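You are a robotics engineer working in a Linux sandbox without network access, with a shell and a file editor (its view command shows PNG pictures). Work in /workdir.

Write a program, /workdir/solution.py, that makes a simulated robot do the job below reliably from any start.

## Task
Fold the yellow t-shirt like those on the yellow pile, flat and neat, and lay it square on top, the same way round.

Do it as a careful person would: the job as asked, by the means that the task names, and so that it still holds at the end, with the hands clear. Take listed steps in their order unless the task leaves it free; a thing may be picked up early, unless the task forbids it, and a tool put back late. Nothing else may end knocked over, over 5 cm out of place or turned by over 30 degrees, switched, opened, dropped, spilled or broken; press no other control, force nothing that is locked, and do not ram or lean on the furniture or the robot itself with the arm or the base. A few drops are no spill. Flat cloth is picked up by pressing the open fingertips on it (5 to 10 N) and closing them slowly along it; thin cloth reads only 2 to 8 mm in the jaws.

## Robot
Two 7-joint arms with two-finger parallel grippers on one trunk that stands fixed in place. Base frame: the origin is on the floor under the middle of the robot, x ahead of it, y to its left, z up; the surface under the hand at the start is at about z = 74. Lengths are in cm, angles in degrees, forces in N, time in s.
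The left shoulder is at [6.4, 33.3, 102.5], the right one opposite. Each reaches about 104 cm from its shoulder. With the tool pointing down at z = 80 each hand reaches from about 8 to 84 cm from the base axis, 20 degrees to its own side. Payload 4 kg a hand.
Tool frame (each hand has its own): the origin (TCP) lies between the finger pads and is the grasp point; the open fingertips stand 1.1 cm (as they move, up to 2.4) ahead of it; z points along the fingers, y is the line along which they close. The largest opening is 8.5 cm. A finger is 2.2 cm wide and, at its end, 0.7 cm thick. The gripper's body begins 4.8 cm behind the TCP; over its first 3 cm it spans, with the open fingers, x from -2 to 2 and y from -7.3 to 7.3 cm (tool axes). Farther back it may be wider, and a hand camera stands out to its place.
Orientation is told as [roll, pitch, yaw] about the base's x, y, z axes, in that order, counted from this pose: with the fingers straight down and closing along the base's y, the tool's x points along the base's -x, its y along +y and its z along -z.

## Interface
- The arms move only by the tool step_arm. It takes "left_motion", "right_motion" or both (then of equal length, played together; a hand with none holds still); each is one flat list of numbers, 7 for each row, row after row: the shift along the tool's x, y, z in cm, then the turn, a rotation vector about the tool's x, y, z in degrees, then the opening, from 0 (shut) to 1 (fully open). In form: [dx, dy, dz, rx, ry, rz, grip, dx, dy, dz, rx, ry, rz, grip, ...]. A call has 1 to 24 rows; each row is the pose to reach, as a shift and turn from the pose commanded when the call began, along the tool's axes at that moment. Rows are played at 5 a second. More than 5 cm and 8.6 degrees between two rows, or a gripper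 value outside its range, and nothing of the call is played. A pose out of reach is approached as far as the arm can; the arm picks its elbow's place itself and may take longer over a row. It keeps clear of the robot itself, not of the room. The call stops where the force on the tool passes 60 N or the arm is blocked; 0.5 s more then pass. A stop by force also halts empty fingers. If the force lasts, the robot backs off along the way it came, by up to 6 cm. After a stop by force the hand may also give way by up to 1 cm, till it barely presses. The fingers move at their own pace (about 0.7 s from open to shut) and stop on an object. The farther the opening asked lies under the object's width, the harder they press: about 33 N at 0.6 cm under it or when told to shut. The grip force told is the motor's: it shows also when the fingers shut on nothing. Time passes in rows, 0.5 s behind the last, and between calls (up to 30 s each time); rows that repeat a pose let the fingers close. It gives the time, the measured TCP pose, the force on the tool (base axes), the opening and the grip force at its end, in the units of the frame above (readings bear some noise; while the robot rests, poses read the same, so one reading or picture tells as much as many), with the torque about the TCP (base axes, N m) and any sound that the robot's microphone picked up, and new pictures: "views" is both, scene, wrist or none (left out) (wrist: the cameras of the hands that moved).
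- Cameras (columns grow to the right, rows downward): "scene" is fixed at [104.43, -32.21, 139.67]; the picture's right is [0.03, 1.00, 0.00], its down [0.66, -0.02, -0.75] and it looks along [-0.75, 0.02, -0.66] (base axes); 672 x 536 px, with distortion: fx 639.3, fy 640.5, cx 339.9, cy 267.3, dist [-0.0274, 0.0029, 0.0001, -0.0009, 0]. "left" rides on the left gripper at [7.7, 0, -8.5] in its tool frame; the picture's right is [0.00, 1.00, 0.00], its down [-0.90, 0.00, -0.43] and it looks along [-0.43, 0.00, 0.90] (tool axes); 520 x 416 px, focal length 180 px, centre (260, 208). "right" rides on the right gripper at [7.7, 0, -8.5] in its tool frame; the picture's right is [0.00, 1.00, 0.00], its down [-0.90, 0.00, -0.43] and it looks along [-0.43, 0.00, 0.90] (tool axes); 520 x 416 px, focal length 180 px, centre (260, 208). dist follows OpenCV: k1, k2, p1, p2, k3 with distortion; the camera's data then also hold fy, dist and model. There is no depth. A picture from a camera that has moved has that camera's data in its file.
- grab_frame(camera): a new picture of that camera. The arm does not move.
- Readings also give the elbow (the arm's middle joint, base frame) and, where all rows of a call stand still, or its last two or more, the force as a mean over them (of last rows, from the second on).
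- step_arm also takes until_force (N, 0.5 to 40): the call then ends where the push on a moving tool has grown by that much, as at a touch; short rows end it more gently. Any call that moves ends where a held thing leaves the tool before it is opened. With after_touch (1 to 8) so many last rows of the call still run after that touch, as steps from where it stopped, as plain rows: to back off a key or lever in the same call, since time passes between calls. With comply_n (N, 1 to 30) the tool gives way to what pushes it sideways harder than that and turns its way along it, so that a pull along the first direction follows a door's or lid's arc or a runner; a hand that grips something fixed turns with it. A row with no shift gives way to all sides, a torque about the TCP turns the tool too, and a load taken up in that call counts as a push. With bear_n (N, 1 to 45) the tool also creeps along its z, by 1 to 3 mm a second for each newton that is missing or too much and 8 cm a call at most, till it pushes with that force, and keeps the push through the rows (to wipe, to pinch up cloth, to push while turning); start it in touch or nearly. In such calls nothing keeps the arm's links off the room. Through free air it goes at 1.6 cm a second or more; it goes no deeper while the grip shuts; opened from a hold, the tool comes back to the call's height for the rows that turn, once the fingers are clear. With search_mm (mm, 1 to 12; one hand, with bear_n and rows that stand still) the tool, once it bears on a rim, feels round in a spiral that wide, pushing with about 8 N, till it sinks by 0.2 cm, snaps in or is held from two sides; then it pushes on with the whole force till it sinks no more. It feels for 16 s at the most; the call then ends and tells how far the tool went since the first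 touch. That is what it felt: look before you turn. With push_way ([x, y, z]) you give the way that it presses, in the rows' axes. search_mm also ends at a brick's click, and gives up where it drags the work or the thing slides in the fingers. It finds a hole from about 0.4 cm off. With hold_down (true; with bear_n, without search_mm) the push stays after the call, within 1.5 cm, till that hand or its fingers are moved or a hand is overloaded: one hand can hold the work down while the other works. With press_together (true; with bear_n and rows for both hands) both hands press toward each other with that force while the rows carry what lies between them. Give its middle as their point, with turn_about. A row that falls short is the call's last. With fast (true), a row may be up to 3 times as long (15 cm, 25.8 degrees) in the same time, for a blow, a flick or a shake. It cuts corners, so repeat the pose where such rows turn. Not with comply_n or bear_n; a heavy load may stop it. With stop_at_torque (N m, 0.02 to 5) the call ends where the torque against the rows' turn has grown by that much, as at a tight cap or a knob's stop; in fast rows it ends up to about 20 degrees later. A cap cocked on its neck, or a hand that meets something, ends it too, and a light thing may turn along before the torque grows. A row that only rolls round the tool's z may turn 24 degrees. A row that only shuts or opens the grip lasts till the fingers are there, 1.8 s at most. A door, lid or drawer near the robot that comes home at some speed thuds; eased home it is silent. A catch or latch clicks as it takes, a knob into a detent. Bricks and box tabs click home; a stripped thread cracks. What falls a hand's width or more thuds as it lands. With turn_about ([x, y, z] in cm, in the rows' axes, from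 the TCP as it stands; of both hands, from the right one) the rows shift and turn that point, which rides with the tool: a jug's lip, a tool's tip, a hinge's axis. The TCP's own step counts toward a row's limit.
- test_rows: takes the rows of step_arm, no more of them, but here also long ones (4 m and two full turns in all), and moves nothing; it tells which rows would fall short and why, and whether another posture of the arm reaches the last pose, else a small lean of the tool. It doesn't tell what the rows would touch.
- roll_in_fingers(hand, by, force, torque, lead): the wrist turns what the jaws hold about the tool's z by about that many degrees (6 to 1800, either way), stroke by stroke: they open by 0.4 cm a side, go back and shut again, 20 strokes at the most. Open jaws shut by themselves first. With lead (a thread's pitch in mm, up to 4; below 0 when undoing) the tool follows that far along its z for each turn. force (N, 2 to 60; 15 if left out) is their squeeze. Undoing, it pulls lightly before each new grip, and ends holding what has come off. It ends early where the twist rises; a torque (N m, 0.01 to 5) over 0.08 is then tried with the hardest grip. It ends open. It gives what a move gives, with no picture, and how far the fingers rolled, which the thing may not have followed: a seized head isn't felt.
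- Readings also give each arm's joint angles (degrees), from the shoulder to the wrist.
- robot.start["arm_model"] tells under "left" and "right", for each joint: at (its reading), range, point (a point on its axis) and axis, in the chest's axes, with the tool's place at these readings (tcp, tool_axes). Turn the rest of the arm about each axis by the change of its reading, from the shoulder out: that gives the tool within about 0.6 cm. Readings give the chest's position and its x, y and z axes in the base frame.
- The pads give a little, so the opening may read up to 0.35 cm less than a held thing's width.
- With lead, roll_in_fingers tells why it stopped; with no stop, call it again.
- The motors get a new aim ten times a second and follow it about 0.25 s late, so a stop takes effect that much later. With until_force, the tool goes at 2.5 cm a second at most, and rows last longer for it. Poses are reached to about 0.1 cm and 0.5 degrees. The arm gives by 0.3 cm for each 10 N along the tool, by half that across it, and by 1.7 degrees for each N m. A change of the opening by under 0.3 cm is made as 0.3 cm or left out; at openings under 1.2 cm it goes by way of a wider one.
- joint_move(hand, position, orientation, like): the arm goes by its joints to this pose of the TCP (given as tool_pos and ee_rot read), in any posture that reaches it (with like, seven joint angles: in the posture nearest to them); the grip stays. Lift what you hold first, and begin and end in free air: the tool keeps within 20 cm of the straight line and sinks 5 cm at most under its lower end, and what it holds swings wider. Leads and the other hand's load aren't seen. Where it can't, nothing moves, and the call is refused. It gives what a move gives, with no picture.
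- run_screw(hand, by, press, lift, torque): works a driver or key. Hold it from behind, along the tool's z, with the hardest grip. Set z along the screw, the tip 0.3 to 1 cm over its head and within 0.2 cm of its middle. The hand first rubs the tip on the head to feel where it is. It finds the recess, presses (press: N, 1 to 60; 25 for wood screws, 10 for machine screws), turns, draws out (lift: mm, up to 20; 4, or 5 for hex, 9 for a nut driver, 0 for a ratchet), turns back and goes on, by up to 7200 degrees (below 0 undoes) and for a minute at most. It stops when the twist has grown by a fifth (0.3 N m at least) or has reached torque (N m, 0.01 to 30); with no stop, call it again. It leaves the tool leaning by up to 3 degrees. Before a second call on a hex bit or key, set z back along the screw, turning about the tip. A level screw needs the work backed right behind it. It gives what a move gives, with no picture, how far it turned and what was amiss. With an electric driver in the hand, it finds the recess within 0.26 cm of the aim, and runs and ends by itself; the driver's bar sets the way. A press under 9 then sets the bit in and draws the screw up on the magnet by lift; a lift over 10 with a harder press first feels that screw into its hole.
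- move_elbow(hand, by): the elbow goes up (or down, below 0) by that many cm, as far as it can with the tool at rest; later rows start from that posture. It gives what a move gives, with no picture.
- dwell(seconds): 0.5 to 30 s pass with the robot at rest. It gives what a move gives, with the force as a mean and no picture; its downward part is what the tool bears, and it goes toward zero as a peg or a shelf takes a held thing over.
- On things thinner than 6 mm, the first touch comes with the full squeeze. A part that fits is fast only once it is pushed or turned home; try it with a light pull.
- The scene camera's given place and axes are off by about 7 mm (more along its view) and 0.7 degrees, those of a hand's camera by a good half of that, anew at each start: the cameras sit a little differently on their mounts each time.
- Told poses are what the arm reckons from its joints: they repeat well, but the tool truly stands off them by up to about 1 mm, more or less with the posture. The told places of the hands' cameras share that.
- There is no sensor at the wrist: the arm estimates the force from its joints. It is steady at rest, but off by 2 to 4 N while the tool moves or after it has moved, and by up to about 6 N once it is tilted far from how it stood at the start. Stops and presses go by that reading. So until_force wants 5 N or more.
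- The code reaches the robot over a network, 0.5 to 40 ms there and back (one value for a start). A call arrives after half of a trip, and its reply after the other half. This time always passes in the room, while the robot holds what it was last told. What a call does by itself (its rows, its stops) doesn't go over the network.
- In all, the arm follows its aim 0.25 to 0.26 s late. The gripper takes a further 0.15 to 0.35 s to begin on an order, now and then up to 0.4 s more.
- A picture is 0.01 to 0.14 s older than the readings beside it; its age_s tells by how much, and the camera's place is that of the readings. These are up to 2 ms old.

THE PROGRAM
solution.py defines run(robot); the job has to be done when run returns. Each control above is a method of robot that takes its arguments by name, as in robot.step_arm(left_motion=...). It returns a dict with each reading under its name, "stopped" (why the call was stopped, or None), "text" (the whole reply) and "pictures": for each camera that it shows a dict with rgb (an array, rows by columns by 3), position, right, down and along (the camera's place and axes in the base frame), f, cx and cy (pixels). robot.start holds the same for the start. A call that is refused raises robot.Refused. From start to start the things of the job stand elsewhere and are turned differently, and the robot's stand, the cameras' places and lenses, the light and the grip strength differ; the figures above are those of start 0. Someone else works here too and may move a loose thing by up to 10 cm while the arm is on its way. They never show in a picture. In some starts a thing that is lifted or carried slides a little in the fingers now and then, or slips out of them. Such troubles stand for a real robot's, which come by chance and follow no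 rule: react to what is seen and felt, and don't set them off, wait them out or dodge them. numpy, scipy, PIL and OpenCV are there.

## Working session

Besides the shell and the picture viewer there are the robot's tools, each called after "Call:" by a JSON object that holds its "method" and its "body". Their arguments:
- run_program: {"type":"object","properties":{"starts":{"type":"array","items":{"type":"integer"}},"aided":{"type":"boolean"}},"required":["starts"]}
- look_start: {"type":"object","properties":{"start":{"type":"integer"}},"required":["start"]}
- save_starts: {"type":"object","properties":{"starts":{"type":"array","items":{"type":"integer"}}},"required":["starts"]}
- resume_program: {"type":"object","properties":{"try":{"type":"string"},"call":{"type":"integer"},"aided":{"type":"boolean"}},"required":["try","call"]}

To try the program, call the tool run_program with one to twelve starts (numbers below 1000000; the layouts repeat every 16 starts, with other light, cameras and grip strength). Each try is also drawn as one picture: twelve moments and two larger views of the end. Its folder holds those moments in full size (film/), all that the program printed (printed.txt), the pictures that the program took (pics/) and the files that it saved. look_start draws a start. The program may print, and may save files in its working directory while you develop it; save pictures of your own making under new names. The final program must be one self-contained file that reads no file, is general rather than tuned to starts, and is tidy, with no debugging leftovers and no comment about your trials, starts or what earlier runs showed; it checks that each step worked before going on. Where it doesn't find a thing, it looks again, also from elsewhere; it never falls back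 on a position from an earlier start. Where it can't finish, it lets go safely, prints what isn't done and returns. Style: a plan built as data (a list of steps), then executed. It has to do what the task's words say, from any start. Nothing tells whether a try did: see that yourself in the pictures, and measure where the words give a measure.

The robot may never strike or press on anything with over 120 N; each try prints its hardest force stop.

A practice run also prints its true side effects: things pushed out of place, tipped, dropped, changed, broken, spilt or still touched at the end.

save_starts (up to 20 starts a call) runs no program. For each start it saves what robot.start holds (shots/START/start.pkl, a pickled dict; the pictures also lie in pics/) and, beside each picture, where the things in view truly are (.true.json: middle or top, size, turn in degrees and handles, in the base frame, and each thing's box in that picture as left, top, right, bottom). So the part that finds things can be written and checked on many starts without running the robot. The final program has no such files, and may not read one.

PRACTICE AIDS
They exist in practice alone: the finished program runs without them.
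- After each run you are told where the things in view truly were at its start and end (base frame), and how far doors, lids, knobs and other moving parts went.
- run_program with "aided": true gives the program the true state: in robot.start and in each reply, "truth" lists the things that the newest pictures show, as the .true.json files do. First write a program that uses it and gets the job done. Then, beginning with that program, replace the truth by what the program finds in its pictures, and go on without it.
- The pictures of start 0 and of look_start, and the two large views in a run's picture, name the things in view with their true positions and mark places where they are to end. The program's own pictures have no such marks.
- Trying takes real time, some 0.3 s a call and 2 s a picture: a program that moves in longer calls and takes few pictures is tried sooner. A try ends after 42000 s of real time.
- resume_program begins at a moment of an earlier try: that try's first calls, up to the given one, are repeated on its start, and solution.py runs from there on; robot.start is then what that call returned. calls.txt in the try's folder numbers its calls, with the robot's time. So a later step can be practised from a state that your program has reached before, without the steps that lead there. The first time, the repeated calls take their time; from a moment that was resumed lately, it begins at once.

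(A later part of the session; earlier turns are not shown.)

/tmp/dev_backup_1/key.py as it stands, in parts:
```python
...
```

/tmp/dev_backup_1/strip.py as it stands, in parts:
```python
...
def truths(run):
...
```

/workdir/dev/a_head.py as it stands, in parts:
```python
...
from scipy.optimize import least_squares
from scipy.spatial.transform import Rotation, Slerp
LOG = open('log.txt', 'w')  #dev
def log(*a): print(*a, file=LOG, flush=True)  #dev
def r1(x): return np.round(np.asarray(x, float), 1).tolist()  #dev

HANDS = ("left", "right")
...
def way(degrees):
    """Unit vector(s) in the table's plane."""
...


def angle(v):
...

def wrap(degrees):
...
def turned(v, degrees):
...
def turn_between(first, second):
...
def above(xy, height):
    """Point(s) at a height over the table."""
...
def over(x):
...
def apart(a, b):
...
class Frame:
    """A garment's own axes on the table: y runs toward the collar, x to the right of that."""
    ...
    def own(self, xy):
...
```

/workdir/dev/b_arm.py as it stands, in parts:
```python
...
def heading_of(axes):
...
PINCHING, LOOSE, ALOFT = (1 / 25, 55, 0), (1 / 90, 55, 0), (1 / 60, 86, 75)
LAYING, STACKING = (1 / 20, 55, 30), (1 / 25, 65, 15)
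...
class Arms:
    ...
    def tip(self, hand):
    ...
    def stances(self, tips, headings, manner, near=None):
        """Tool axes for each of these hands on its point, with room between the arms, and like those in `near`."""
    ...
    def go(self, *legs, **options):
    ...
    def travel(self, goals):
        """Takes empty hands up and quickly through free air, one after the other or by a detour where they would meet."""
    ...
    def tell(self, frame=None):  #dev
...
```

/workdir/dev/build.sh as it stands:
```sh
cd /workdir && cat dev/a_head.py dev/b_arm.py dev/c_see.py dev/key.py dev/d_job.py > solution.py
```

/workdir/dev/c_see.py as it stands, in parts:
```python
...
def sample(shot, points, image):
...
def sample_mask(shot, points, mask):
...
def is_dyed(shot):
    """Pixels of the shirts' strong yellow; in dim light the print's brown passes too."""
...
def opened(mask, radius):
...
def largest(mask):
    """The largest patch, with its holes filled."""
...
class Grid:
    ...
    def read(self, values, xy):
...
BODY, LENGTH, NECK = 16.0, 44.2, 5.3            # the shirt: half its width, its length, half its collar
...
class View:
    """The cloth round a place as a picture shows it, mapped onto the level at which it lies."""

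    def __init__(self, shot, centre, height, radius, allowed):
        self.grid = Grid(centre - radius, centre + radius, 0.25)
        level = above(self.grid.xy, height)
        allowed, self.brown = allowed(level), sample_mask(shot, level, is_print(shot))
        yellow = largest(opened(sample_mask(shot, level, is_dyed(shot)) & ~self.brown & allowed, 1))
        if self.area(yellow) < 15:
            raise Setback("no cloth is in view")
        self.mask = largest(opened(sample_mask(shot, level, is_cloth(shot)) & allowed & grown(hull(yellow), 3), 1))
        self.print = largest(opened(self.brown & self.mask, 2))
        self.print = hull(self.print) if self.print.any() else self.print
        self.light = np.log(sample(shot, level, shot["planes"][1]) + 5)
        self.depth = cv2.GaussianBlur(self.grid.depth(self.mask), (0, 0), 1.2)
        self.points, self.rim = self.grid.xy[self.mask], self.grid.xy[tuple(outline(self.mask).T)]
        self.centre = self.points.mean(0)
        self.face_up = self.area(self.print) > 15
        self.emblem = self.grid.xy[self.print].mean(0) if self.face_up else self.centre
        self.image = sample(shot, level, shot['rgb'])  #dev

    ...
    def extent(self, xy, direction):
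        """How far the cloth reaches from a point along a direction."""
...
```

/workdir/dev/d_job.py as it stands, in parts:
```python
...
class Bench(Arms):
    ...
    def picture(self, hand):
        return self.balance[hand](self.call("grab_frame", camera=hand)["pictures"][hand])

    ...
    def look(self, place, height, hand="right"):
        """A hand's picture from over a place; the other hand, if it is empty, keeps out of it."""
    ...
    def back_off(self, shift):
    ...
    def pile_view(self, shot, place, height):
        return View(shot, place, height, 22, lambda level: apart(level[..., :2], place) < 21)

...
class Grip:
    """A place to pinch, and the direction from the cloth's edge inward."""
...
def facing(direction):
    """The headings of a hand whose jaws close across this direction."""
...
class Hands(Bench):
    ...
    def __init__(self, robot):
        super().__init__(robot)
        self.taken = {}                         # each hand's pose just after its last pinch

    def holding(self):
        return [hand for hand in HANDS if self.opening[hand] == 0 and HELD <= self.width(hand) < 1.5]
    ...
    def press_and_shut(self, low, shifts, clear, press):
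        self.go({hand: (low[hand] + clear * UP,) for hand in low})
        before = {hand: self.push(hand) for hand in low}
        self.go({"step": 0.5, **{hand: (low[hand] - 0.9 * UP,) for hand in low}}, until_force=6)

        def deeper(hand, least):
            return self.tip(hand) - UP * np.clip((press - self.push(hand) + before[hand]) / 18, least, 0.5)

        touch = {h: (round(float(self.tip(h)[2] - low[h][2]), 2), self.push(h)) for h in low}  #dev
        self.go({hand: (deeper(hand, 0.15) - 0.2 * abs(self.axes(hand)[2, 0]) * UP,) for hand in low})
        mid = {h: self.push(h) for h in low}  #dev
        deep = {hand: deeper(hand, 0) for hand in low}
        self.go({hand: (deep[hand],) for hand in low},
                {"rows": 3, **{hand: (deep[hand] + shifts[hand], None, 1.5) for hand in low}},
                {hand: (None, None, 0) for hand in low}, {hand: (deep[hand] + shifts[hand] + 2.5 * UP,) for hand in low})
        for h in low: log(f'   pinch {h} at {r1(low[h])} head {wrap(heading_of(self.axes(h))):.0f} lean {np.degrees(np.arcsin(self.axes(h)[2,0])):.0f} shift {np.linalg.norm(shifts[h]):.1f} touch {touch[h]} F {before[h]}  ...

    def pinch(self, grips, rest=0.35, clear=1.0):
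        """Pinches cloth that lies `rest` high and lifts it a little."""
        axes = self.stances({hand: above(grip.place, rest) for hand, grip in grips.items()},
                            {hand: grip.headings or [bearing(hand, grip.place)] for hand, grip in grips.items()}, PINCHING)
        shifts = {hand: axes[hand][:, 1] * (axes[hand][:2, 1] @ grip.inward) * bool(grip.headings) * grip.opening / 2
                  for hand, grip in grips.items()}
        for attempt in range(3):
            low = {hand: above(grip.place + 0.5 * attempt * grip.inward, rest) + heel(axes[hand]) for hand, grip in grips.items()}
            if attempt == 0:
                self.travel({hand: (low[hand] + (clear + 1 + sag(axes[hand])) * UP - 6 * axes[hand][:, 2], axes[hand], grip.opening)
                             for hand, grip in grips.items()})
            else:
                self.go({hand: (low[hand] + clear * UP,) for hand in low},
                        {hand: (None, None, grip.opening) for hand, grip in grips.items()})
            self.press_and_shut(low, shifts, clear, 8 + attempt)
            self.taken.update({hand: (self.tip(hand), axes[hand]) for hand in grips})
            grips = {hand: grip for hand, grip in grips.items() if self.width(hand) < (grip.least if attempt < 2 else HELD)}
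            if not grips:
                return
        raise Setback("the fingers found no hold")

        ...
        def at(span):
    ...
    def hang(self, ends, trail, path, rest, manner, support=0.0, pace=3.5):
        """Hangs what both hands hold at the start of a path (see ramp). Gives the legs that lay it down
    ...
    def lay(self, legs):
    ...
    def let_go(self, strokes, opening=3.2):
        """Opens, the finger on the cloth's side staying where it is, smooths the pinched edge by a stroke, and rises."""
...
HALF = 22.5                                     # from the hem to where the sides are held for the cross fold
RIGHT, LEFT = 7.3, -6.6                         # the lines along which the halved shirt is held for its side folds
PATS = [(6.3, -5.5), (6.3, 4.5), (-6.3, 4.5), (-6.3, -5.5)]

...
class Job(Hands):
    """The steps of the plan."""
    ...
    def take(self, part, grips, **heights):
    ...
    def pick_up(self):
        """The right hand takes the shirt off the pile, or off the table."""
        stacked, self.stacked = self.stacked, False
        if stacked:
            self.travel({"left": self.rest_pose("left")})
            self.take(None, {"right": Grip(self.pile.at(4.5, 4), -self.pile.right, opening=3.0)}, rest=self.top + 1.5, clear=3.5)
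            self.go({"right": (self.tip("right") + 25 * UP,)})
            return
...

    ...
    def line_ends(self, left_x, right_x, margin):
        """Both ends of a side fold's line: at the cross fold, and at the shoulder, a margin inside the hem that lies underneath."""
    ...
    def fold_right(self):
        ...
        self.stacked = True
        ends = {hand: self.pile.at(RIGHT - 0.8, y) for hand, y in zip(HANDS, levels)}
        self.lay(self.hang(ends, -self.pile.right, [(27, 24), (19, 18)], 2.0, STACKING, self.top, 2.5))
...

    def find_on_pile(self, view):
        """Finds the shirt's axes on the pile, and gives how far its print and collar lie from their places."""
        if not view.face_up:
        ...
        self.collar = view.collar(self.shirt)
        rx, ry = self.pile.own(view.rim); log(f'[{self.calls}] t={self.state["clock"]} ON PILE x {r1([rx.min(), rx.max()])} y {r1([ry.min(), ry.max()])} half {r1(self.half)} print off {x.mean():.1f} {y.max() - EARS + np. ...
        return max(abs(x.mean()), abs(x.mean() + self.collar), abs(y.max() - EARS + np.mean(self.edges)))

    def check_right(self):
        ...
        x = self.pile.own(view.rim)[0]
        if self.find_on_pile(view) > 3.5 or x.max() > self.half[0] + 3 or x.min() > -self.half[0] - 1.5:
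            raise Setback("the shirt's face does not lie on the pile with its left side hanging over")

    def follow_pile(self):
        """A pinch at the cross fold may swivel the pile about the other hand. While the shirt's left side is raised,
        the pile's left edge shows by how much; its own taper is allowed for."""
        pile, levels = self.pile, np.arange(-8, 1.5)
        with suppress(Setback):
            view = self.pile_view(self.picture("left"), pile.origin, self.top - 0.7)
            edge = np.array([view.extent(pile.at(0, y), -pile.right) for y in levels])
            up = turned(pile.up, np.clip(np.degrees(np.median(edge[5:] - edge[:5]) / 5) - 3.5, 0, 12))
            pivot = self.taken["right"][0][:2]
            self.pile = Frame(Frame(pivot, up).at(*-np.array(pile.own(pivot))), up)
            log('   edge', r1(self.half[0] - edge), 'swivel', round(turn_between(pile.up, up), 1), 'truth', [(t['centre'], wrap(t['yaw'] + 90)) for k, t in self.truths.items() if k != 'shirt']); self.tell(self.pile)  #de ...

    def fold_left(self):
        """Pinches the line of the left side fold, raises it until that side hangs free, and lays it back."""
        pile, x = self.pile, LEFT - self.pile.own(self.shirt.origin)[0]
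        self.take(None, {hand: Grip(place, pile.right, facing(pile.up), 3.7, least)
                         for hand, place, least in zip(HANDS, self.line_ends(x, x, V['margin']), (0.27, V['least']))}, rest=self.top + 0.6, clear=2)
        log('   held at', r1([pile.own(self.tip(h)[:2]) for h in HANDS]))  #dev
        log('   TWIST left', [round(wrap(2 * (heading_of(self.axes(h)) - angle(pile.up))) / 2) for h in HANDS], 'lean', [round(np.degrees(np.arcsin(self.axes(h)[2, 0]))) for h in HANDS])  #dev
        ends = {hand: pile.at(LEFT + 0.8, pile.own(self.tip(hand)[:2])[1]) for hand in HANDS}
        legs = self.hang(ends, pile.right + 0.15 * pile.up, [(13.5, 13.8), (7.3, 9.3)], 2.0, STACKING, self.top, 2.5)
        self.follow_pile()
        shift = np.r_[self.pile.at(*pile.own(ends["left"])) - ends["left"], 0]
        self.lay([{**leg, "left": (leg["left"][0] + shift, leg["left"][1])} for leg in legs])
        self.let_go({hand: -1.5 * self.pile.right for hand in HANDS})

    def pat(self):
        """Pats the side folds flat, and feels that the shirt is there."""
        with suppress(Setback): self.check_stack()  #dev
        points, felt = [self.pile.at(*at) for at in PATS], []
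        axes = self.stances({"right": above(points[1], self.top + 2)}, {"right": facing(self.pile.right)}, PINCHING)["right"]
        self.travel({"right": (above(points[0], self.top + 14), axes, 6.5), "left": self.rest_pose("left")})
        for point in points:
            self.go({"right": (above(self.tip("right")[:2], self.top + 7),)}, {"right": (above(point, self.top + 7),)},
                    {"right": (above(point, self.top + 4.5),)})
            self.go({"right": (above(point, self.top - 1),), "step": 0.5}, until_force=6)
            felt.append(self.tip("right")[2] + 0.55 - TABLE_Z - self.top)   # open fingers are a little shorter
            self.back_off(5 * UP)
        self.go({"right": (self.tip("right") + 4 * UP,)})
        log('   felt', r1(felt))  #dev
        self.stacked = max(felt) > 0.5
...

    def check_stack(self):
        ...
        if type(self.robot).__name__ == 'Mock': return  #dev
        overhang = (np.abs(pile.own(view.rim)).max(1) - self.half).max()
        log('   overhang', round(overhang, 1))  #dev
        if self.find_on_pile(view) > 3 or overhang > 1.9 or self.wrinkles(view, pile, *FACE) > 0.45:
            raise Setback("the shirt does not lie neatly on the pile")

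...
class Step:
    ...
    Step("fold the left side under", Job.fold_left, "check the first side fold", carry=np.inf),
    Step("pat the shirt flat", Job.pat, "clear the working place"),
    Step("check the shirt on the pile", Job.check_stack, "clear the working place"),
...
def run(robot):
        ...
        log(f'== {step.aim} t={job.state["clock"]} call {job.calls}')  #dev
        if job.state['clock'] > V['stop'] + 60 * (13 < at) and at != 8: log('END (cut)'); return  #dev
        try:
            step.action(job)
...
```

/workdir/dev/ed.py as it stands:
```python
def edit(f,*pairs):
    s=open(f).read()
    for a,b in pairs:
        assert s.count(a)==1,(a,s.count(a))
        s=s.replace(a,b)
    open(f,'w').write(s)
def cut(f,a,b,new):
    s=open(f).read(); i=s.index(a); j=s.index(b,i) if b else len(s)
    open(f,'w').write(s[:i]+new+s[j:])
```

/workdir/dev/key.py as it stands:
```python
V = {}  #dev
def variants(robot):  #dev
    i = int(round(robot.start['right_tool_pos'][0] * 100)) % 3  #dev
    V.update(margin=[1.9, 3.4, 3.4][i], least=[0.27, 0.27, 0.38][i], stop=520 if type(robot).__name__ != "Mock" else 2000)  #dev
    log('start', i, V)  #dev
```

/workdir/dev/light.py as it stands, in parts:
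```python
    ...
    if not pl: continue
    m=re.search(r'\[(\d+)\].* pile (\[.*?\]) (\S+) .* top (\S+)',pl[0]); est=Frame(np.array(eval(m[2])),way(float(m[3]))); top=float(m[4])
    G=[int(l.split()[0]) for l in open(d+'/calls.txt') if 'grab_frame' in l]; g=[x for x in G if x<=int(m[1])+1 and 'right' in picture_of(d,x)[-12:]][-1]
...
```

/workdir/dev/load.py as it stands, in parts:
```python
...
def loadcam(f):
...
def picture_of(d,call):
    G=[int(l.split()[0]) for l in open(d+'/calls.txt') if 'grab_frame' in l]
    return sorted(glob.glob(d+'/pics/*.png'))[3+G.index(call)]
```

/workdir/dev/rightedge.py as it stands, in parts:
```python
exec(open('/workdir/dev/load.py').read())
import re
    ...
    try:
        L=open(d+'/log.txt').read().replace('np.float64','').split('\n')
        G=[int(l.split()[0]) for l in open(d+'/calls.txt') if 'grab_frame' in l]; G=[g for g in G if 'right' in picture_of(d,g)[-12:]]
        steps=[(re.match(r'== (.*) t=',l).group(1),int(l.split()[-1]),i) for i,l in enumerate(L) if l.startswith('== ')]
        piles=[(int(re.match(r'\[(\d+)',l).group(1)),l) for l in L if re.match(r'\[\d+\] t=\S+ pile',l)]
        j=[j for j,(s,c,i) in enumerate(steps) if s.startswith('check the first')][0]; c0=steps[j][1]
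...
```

```bash
cd /workdir && mkdir -p dev/old18 && cp dev/{a_head,b_arm,c_see,key,d_job}.py dev/old18/ && python3 - <<'E'
exec(open('dev/ed.py').read())
edit('dev/a_head.py',("from scipy.spatial.transform import Rotation, Slerp\n","from scipy.spatial.transform import Rotation, Slerp\nfrom scipy.stats import theilslopes\n"))
edit('dev/c_see.py',
('''    """The cloth round a place as a picture shows it, mapped onto the level at which it lies."""

    def __init__(self, shot, centre, height, radius, allowed):''',
'''    """The cloth round a place as a picture shows it, mapped onto the level at which it lies.
    What has less than the share `dimmest` of its usual brightness is not taken for it."""

    def __init__(self, shot, centre, height, radius, allowed, dimmest=0.0):'''),
('''        yellow = largest(opened(sample_mask(shot, level, is_dyed(shot)) & ~self.brown & allowed, 1))
''','''        dyed, green = sample_mask(shot, level, is_dyed(shot)) & ~self.brown & allowed, sample(shot, level, shot["planes"][1])
        yellow = largest(opened(dyed & (green > dimmest * np.median(green[dyed])), 1)) if dyed.any() else dyed
'''),
('''np.log(sample(shot, level, shot["planes"][1]) + 5)''','''np.log(green + 5)'''))
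edit('dev/d_job.py',
('''lambda level: apart(level[..., :2], place) < 21)''','''lambda level: apart(level[..., :2], place) < 21, dimmest=0.5)'''))
E
python3 - <<'E'
exec(open('/workdir/dev/load.py').read())
import re
D=[];n=0
for d in sorted(glob.glob('/workdir/runs/01[78]_start*')):
    L=open(d+'/log.txt').read().replace('np.float64','').split('\n')
    G=[int(l.split()[0]) for l in open(d+'/calls.txt') if 'grab_frame' in l]; G=[g for g in G if 'right' in picture_of(d,g)[-12:]]
    piles=[(int(re.match(r'\[(\d+)',l).group(1)),l) for l in L if re.match(r'\[\d+\] t=\S+ pile',l)]
    for c,pl in piles[:1]+piles[-2:]:
        m=re.search(r'pile (\[.*?\]) (\S+) .* top (\S+)',pl); est=Frame(np.array(eval(m[1])),way(float(m[2]))); top=float(m[3])
        g=min(G,key=lambda x:abs(x-c))
        if abs(g-c)>1: continue
        shot=loadcam(picture_of(d,g)); R=[]
        for dim in (0,0.5):
            v=View(shot,est.origin,top-1,22,lambda level: apart(level[...,:2],est.origin)<21,dim); x,y=est.own(v.rim); R.append(np.array([x.min(),x.max(),y.min(),y.max()]))
        D.append(R[1]-R[0])
        if abs(D[-1]).max()>0.3: print(d[-12:],g,r1(R[0]),r1(R[1]))
print(len(D),np.mean(D,0))
shot=loadcam(picture_of('/workdir/runs/018_start127',115)); est=Frame(np.array([38.4,-58.3]),way(-80.6))
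v=View(shot,est.origin,7.3,22,lambda level: apart(level[...,:2],est.origin)<21,0.5); x,y=est.own(v.rim); print(x.min(),x.max(),y.min(),y.max())
E
```

```text
018_start127 21 [-9.1, 15.1, -11.3, 16.3] [-9.1, 9.9, -11.3, 10.7]
72 [ 0.         -0.074138    0.00126693 -0.07776373]
-16.727587062679458 9.733302562152623 -11.143076502717427 11.432205130718886
```

```bash
cd /workdir && python3 - <<'E'
exec(open('dev/ed.py').read())
f='dev/d_job.py'
edit(f,
('''        self.taken = {}                         # each hand's pose just after its last pinch
''','''        self.taken = {}                         # each hand's pose just after its last pinch
        self.surplus = {}                       # how much more cloth it holds for having pinched again
'''),
('''                {"rows": 3, **{hand: (deep[hand] + shifts[hand], None, 1.5) for hand in low}},''',
 '''                {"rows": int((min(self.opening[hand] for hand in low) - 1.5) / 0.33),
                 **{hand: (deep[hand] + shifts[hand], None, 1.5) for hand in low}},'''),
('''            self.press_and_shut(low, shifts, clear, 8 + attempt)
''','''            if rest > 3 and len(self.parts) and V.get('on'): self.press_and_shut(low, {h: s * (attempt > 0 or not V['sym']) for h, s in shifts.items()}, clear, V['press'] + attempt)  #dev
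            else:  #dev
             self.press_and_shut(low, shifts, clear, 8 + attempt)
            self.surplus.update(dict.fromkeys(grips, min(0.9 * attempt, 1.3)))
'''),
('''RIGHT, LEFT = 7.3, -6.6                         # the lines along which the halved shirt is held for its side folds
''','''RIGHT, LEFT = 8.0, -6.6                         # the lines along which the halved shirt is held for its side folds
DRAWN = 1.8                                     # how far the left fold draws the shirt's face to the left
'''),
('''            self.take(None, {"right": Grip(self.pile.at(4.5, 4), -self.pile.right, opening=3.0)}, rest=self.top + 1.5, clear=3.5)''',
 '''            self.take("neck", {"right": Grip(self.pile.at(NECK + 0.8, 8.3), -self.pile.up, opening=3.0)}, rest=self.top + 1, clear=3.5)'''),
('''ends = {hand: self.pile.at(RIGHT - 0.8, y) for hand, y in zip(HANDS, levels)}''',
 '''ends = {hand: self.pile.at(RIGHT - self.surplus[hand], y) for hand, y in zip(HANDS, levels)}'''),
('''    def find_on_pile(self, view):
        """Finds the shirt's axes on the pile, and gives how far its print and collar lie from their places."""''',
'''    def find_on_pile(self, view, offset=0.0):
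        """Finds the shirt's axes on the pile, and gives how far its print and collar lie from their places."""'''),
('''        return max(abs(x.mean()), abs(x.mean() + self.collar), abs(''','''        return max(abs(x.mean() - offset), abs(x.mean() + self.collar - offset), abs('''),
('''if self.find_on_pile(view) > 3.5 or x.max() > self.half[0] + 3 or''','''if self.find_on_pile(view, DRAWN) > 3.2 or x.max() > self.half[0] + 4 or'''),
('''    Step("pat the shirt flat",''','''    Step("tuck in what sticks out", Job.tuck, "pat the shirt flat"),
    Step("pat the shirt flat",'''),
('''        with suppress(Setback): self.check_stack()  #dev
        points, felt''','''        points, felt'''),
('''        if job.state['clock'] > V['stop'] + 60 * (13 < at) and at != 8: log('END (cut)'); return  #dev
''','''        if job.state['clock'] > V['stop'] + 120 * (9 < at) and at != 8 or at == 20 and V['stop'] < 999: log('END (cut)'); return  #dev
'''),
)
cut(f,'    def follow_pile(self):','    def pat(self):','''    def follow_pile(self):
        """The pinch for the left fold may slide and swivel the pile. While the shirt's left side is raised,
        the pile's left edge shows by how much; its own rounding and taper are allowed for."""
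        pile, levels = self.pile, np.arange(-8, 1.5)
        with suppress(Setback):
            view = self.pile_view(self.picture("left"), pile.origin, self.top - 0.7)
            gaps = np.array([self.half[0] - view.extent(pile.at(0, y), -pile.right) for y in levels])
            seen = (gaps > -2) & (gaps < 5)
            if seen.sum() > 5:
                slope = theilslopes(gaps[seen], levels[seen])[0]
                up, level = turned(pile.up, np.clip(-np.degrees(slope) - 4, 0, 12)), np.median(levels[seen])
                pivot = pile.at(LEFT + over(np.median(gaps[seen]) - 0.7), level)
                self.pile = Frame(Frame(pivot, up).at(-LEFT, -level), up)
            log('   edge', r1(gaps), 'swivel', round(turn_between(pile.up, self.pile.up), 1), 'slid', r1(pile.own(self.pile.origin)), 'truth', [(t['centre'], wrap(t['yaw'] + 90)) for k, t in self.truths.items() if k != 'shirt']); self.tell(self.pile)  #dev

    def fold_left(self):
        """Pinches the line of the left side fold, raises it until that side hangs free, and lays it back."""
        pile, x, opening = self.pile, LEFT - self.pile.own(self.shirt.origin)[0], V['opening']
        V['on'] = True  #dev
        self.take(None, {hand: Grip(place, pile.right, facing(pile.up), opening, least)
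                         for hand, place, least in zip(HANDS, self.line_ends(x, x, 3.2), (0.27, 0.38))}, rest=self.top + 0.6, clear=2)
        V['on'] = False; self.picture('scene'); self.picture('right'); self.tell(pile)  #dev
        log('   held at', r1([pile.own(self.tip(h)[:2]) for h in HANDS]))  #dev
        log('   TWIST left', [round(wrap(2 * (heading_of(self.axes(h)) - angle(pile.up))) / 2) for h in HANDS], 'lean', [round(np.degrees(np.arcsin(self.axes(h)[2, 0]))) for h in HANDS])  #dev
        ends = {hand: (LEFT + opening / 2 - DRAWN + self.surplus[hand], pile.own(self.tip(hand)[:2])[1]) for hand in HANDS}
        legs = self.hang({hand: pile.at(*end) for hand, end in ends.items()}, pile.right + 0.15 * pile.up,
                         [(14.6, 14.6), (7.8, 9.8)], 2.0, STACKING, self.top, 2.5)
        self.follow_pile()
        shifts = {hand: np.r_[self.pile.at(*end) - pile.at(*end), 0] for hand, end in ends.items()}
        self.lay([{**leg, **{hand: (leg[hand][0] + shifts[hand], leg[hand][1]) for hand in HANDS}} for leg in legs])
        self.let_go({hand: -1.5 * self.pile.right for hand in HANDS})

    def overhangs(self, view):
        """For each point of the rim, how far it lies outside the pile's sides and outside its ends."""
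        return np.abs(self.pile.own(view.rim)).T - self.half

    def tuck(self):
        """Pushes what sticks out back over the pile, with the fingertips just above the pile's top."""
        pile = self.pile
        for attempt in range(3):
            view = self.pile_view(self.look(pile.origin, self.top + 34), pile.origin, self.top + 1.5)
            with suppress(Setback): self.find_on_pile(view)  #dev
            beyond = self.overhangs(view)
            out, axis = beyond.max(), np.argmax(beyond.max(0))
            if type(self.robot).__name__ == 'Mock': out, axis = 2.0, attempt % 2; beyond[:, axis] = np.array(pile.own(view.rim))[axis] * (1 if attempt == 0 else -1)  #dev
            log('   sticks out', round(out, 1), axis)  #dev
            if not (1.0 if attempt else V['tuck']) < out < 5:
                return
            side = (pile.right, pile.up)[axis]
            farthest = view.rim[beyond[:, axis] > beyond[:, axis].max() - 0.4]
            outward = side * np.sign((farthest[0] - pile.origin) @ side)
            point = np.median(farthest[(farthest - pile.origin) @ outward > 0], 0)
            start, edge, end = (point + (ahead + 1.1) * outward for ahead in (1.8, 1 - out, -0.8 - out))
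            axes = self.stances({"right": above(start, self.top - 0.5)}, {"right": facing(outward)}, PINCHING)["right"]
            level = self.top + 0.35 + 1.1 * abs(axes[2, 0])
            self.travel({"right": (above(start, self.top + 13), axes, 2.2)})
            self.go({"right": (above(start, self.top + 3),)}, {"right": (above(start, level - 0.8),), "step": 1.5})
            stop = self.go({"right": (above(edge, level),), "step": 0.5}, {"right": (above(end, level),), "step": 0.5}, until_force=7)
            log('   tucked', r1(pile.own(point)), r1(pile.own(self.tip('right')[:2])), stop, 'lean', round(np.degrees(np.arcsin(axes[2, 0]))), self.state['right_force']); self.picture('scene')  #dev
            self.back_off(np.r_[2 * outward, 1])

''')
edit(f,('''        overhang = (np.abs(pile.own(view.rim)).max(1) - self.half).max()
        log('   overhang', round(overhang, 1))  #dev
        if self.find_on_pile(view) > 3 or overhang > 1.9 or''','''        log('   overhang', round(self.overhangs(view).max(), 1))  #dev
        if self.find_on_pile(view) > 3 or self.overhangs(view).max() > 1.9 or'''))
open('dev/key.py','w').write('''V = {}  #dev
def variants(robot):  #dev
    i = int(round(robot.start['right_tool_pos'][0] * 100)) % 3  #dev
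    V.update(opening=[4.8, 4.6, 4.0][i], sym=i == 1, press=[8, 8, 11][i], tuck=0.5, stop=330 if type(robot).__name__ != "Mock" else 2000)  #dev
    log('start', i, V)  #dev
''')
E
bash dev/build.sh; cat dev/mall.sh; (timeout 560 bash dev/mall.sh) 2>&1 | tail -60
```

```text
cd /workdir
(OMP_NUM_THREADS=1 python3 dev/mockrun.py 0 1 2 3 4 5 6 7 > /tmp/o1 2>&1 & OMP_NUM_THREADS=1 python3 dev/mockrun.py 8 9 10 11 12 13 14 15 > /tmp/o2 2>&1; wait); cat /tmp/o1 /tmp/o2 | grep -v "joint_move" | uniq -w 22 | cut -c1-150
for k in $(seq 0 15); do echo $k $(grep -ho "waits.*" /tmp/mr/$k/log.txt) pushes $(grep -c "   push " /tmp/mr/$k/log.txt) swings $(grep -c "   swing " /tmp/mr/$k/log.txt) $(grep "TIGHT\|FLIP" /tmp/mr/$k/log.txt | sed 's/TIGHT /T/'); done
The shirt lies folded on the pile.
1 time 280 calls 214 short 0 gap 16 {}
  MOCK: right presses 31 N call 159
The shirt lies folded on the pile.
2 time 274 calls 211 short 0 gap 16 {}
  MOCK: right presses 31 N call 158
The shirt lies folded on the pile.
3 time 279 calls 207 short 0 gap 18 {}
  MOCK: right presses 31 N call 169
The shirt lies folded on the pile.
4 time 316 calls 229 short 0 gap 18 {}
  MOCK: right presses 31 N call 160
The shirt lies folded on the pile.
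5 time 279 calls 209 short 0 gap 18 {}
  MOCK: right presses 31 N call 159
The shirt lies folded on the pile.
6 time 273 calls 210 short 0 gap 16 {}
  MOCK: right presses 31 N call 152
The shirt lies folded on the pile.
7 time 284 calls 206 short 0 gap 18 {}
  MOCK: right presses 31 N call 168
The shirt lies folded on the pile.
8 time 296 calls 212 short 0 gap 15 {}
  MOCK: right presses 31 N call 167
The shirt lies folded on the pile.
9 time 318 calls 223 short 0 gap 18 {}
  MOCK: right presses 31 N call 155
The shirt lies folded on the pile.
10 time 298 calls 208 short 0 gap 15 {}
  MOCK: right presses 31 N call 146
The shirt lies folded on the pile.
11 time 257 calls 198 short 0 gap 17 {}
  MOCK: right presses 31 N call 158
The shirt lies folded on the pile.
12 time 275 calls 204 short 0 gap 17 {}
  MOCK: right presses 31 N call 152
The shirt lies folded on the pile.
13 time 292 calls 207 short 0 gap 15 {}
  MOCK: right presses 32 N call 161
The shirt lies folded on the pile.
14 time 286 calls 211 short 0 gap 18 {}
  MOCK: right presses 31 N call 144
The shirt lies folded on the pile.
15 time 266 calls 194 short 0 gap 18 {}
0 waits [36.9, 19.7] parks [34.9, 18.8] own [-1.6, -1.5] turn 0 pushes 0 swings 0
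1 waits [49.9, 29.5] parks [39.8, 14.0] own [-6.6, -17.9] turn -24 pushes 2 swings 3
2 waits [47.0, 25.6] parks [41.3, 14.4] own [1.8, -13.7] turn 0 pushes 2 swings 2
3 waits [43.3, 34.9] parks [34.2, 14.0] own [-6.7, -21.8] turn -12 pushes 2 swings 2
4 waits [52.3, 33.1] parks [28.4, 14.5] own [-25.9, -16.8] turn -12 pushes 4 swings 1
5 waits [46.8, 22.1] parks [31.3, 14.9] own [-17.1, -1.0] turn -24 pushes 2 swings 1
6 waits [36.6, 29.6] parks [34.9, 14.1] own [-3.1, -14.4] turn -12 pushes 2 swings 2
7 waits [48.4, 22.9] parks [31.4, 14.5] own [-14.2, -13.9] turn 0 pushes 4 swings 0
8 waits [69.6, 16.6] parks [55.6, 14.7] own [0.3, -4.9] turn 0 pushes 3 swings 2 T149 3.1
9 waits [59.8, 32.3] parks [32.8, 14.1] own [-26.6, -19.2] turn 0 pushes 4 swings 1
10 waits [88.6, 14.0] parks [60.6, 15.7] own [-19.4, -7.3] turn 0 pushes 4 swings 1
11 waits [45.3, 28.3] parks [34.1, 14.1] own [-2.5, -18.7] turn 0 pushes 2 swings 3
12 waits [43.9, 30.5] parks [38.5, 14.0] own [-3.7, -16.9] turn -12 pushes 2 swings 2
13 waits [44.8, 32.2] parks [25.0, 15.3] own [-21.1, -17.1] turn 0 pushes 4 swings 1 T129 3.4
14 waits [58.9, 23.0] parks [33.4, 14.6] own [-27.6, 5.5] turn -24 pushes 2 swings 1
15 waits [41.3, 16.1] parks [39.9, 17.5] own [25.9, -3.7] turn 0 pushes 2 swings 3
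```

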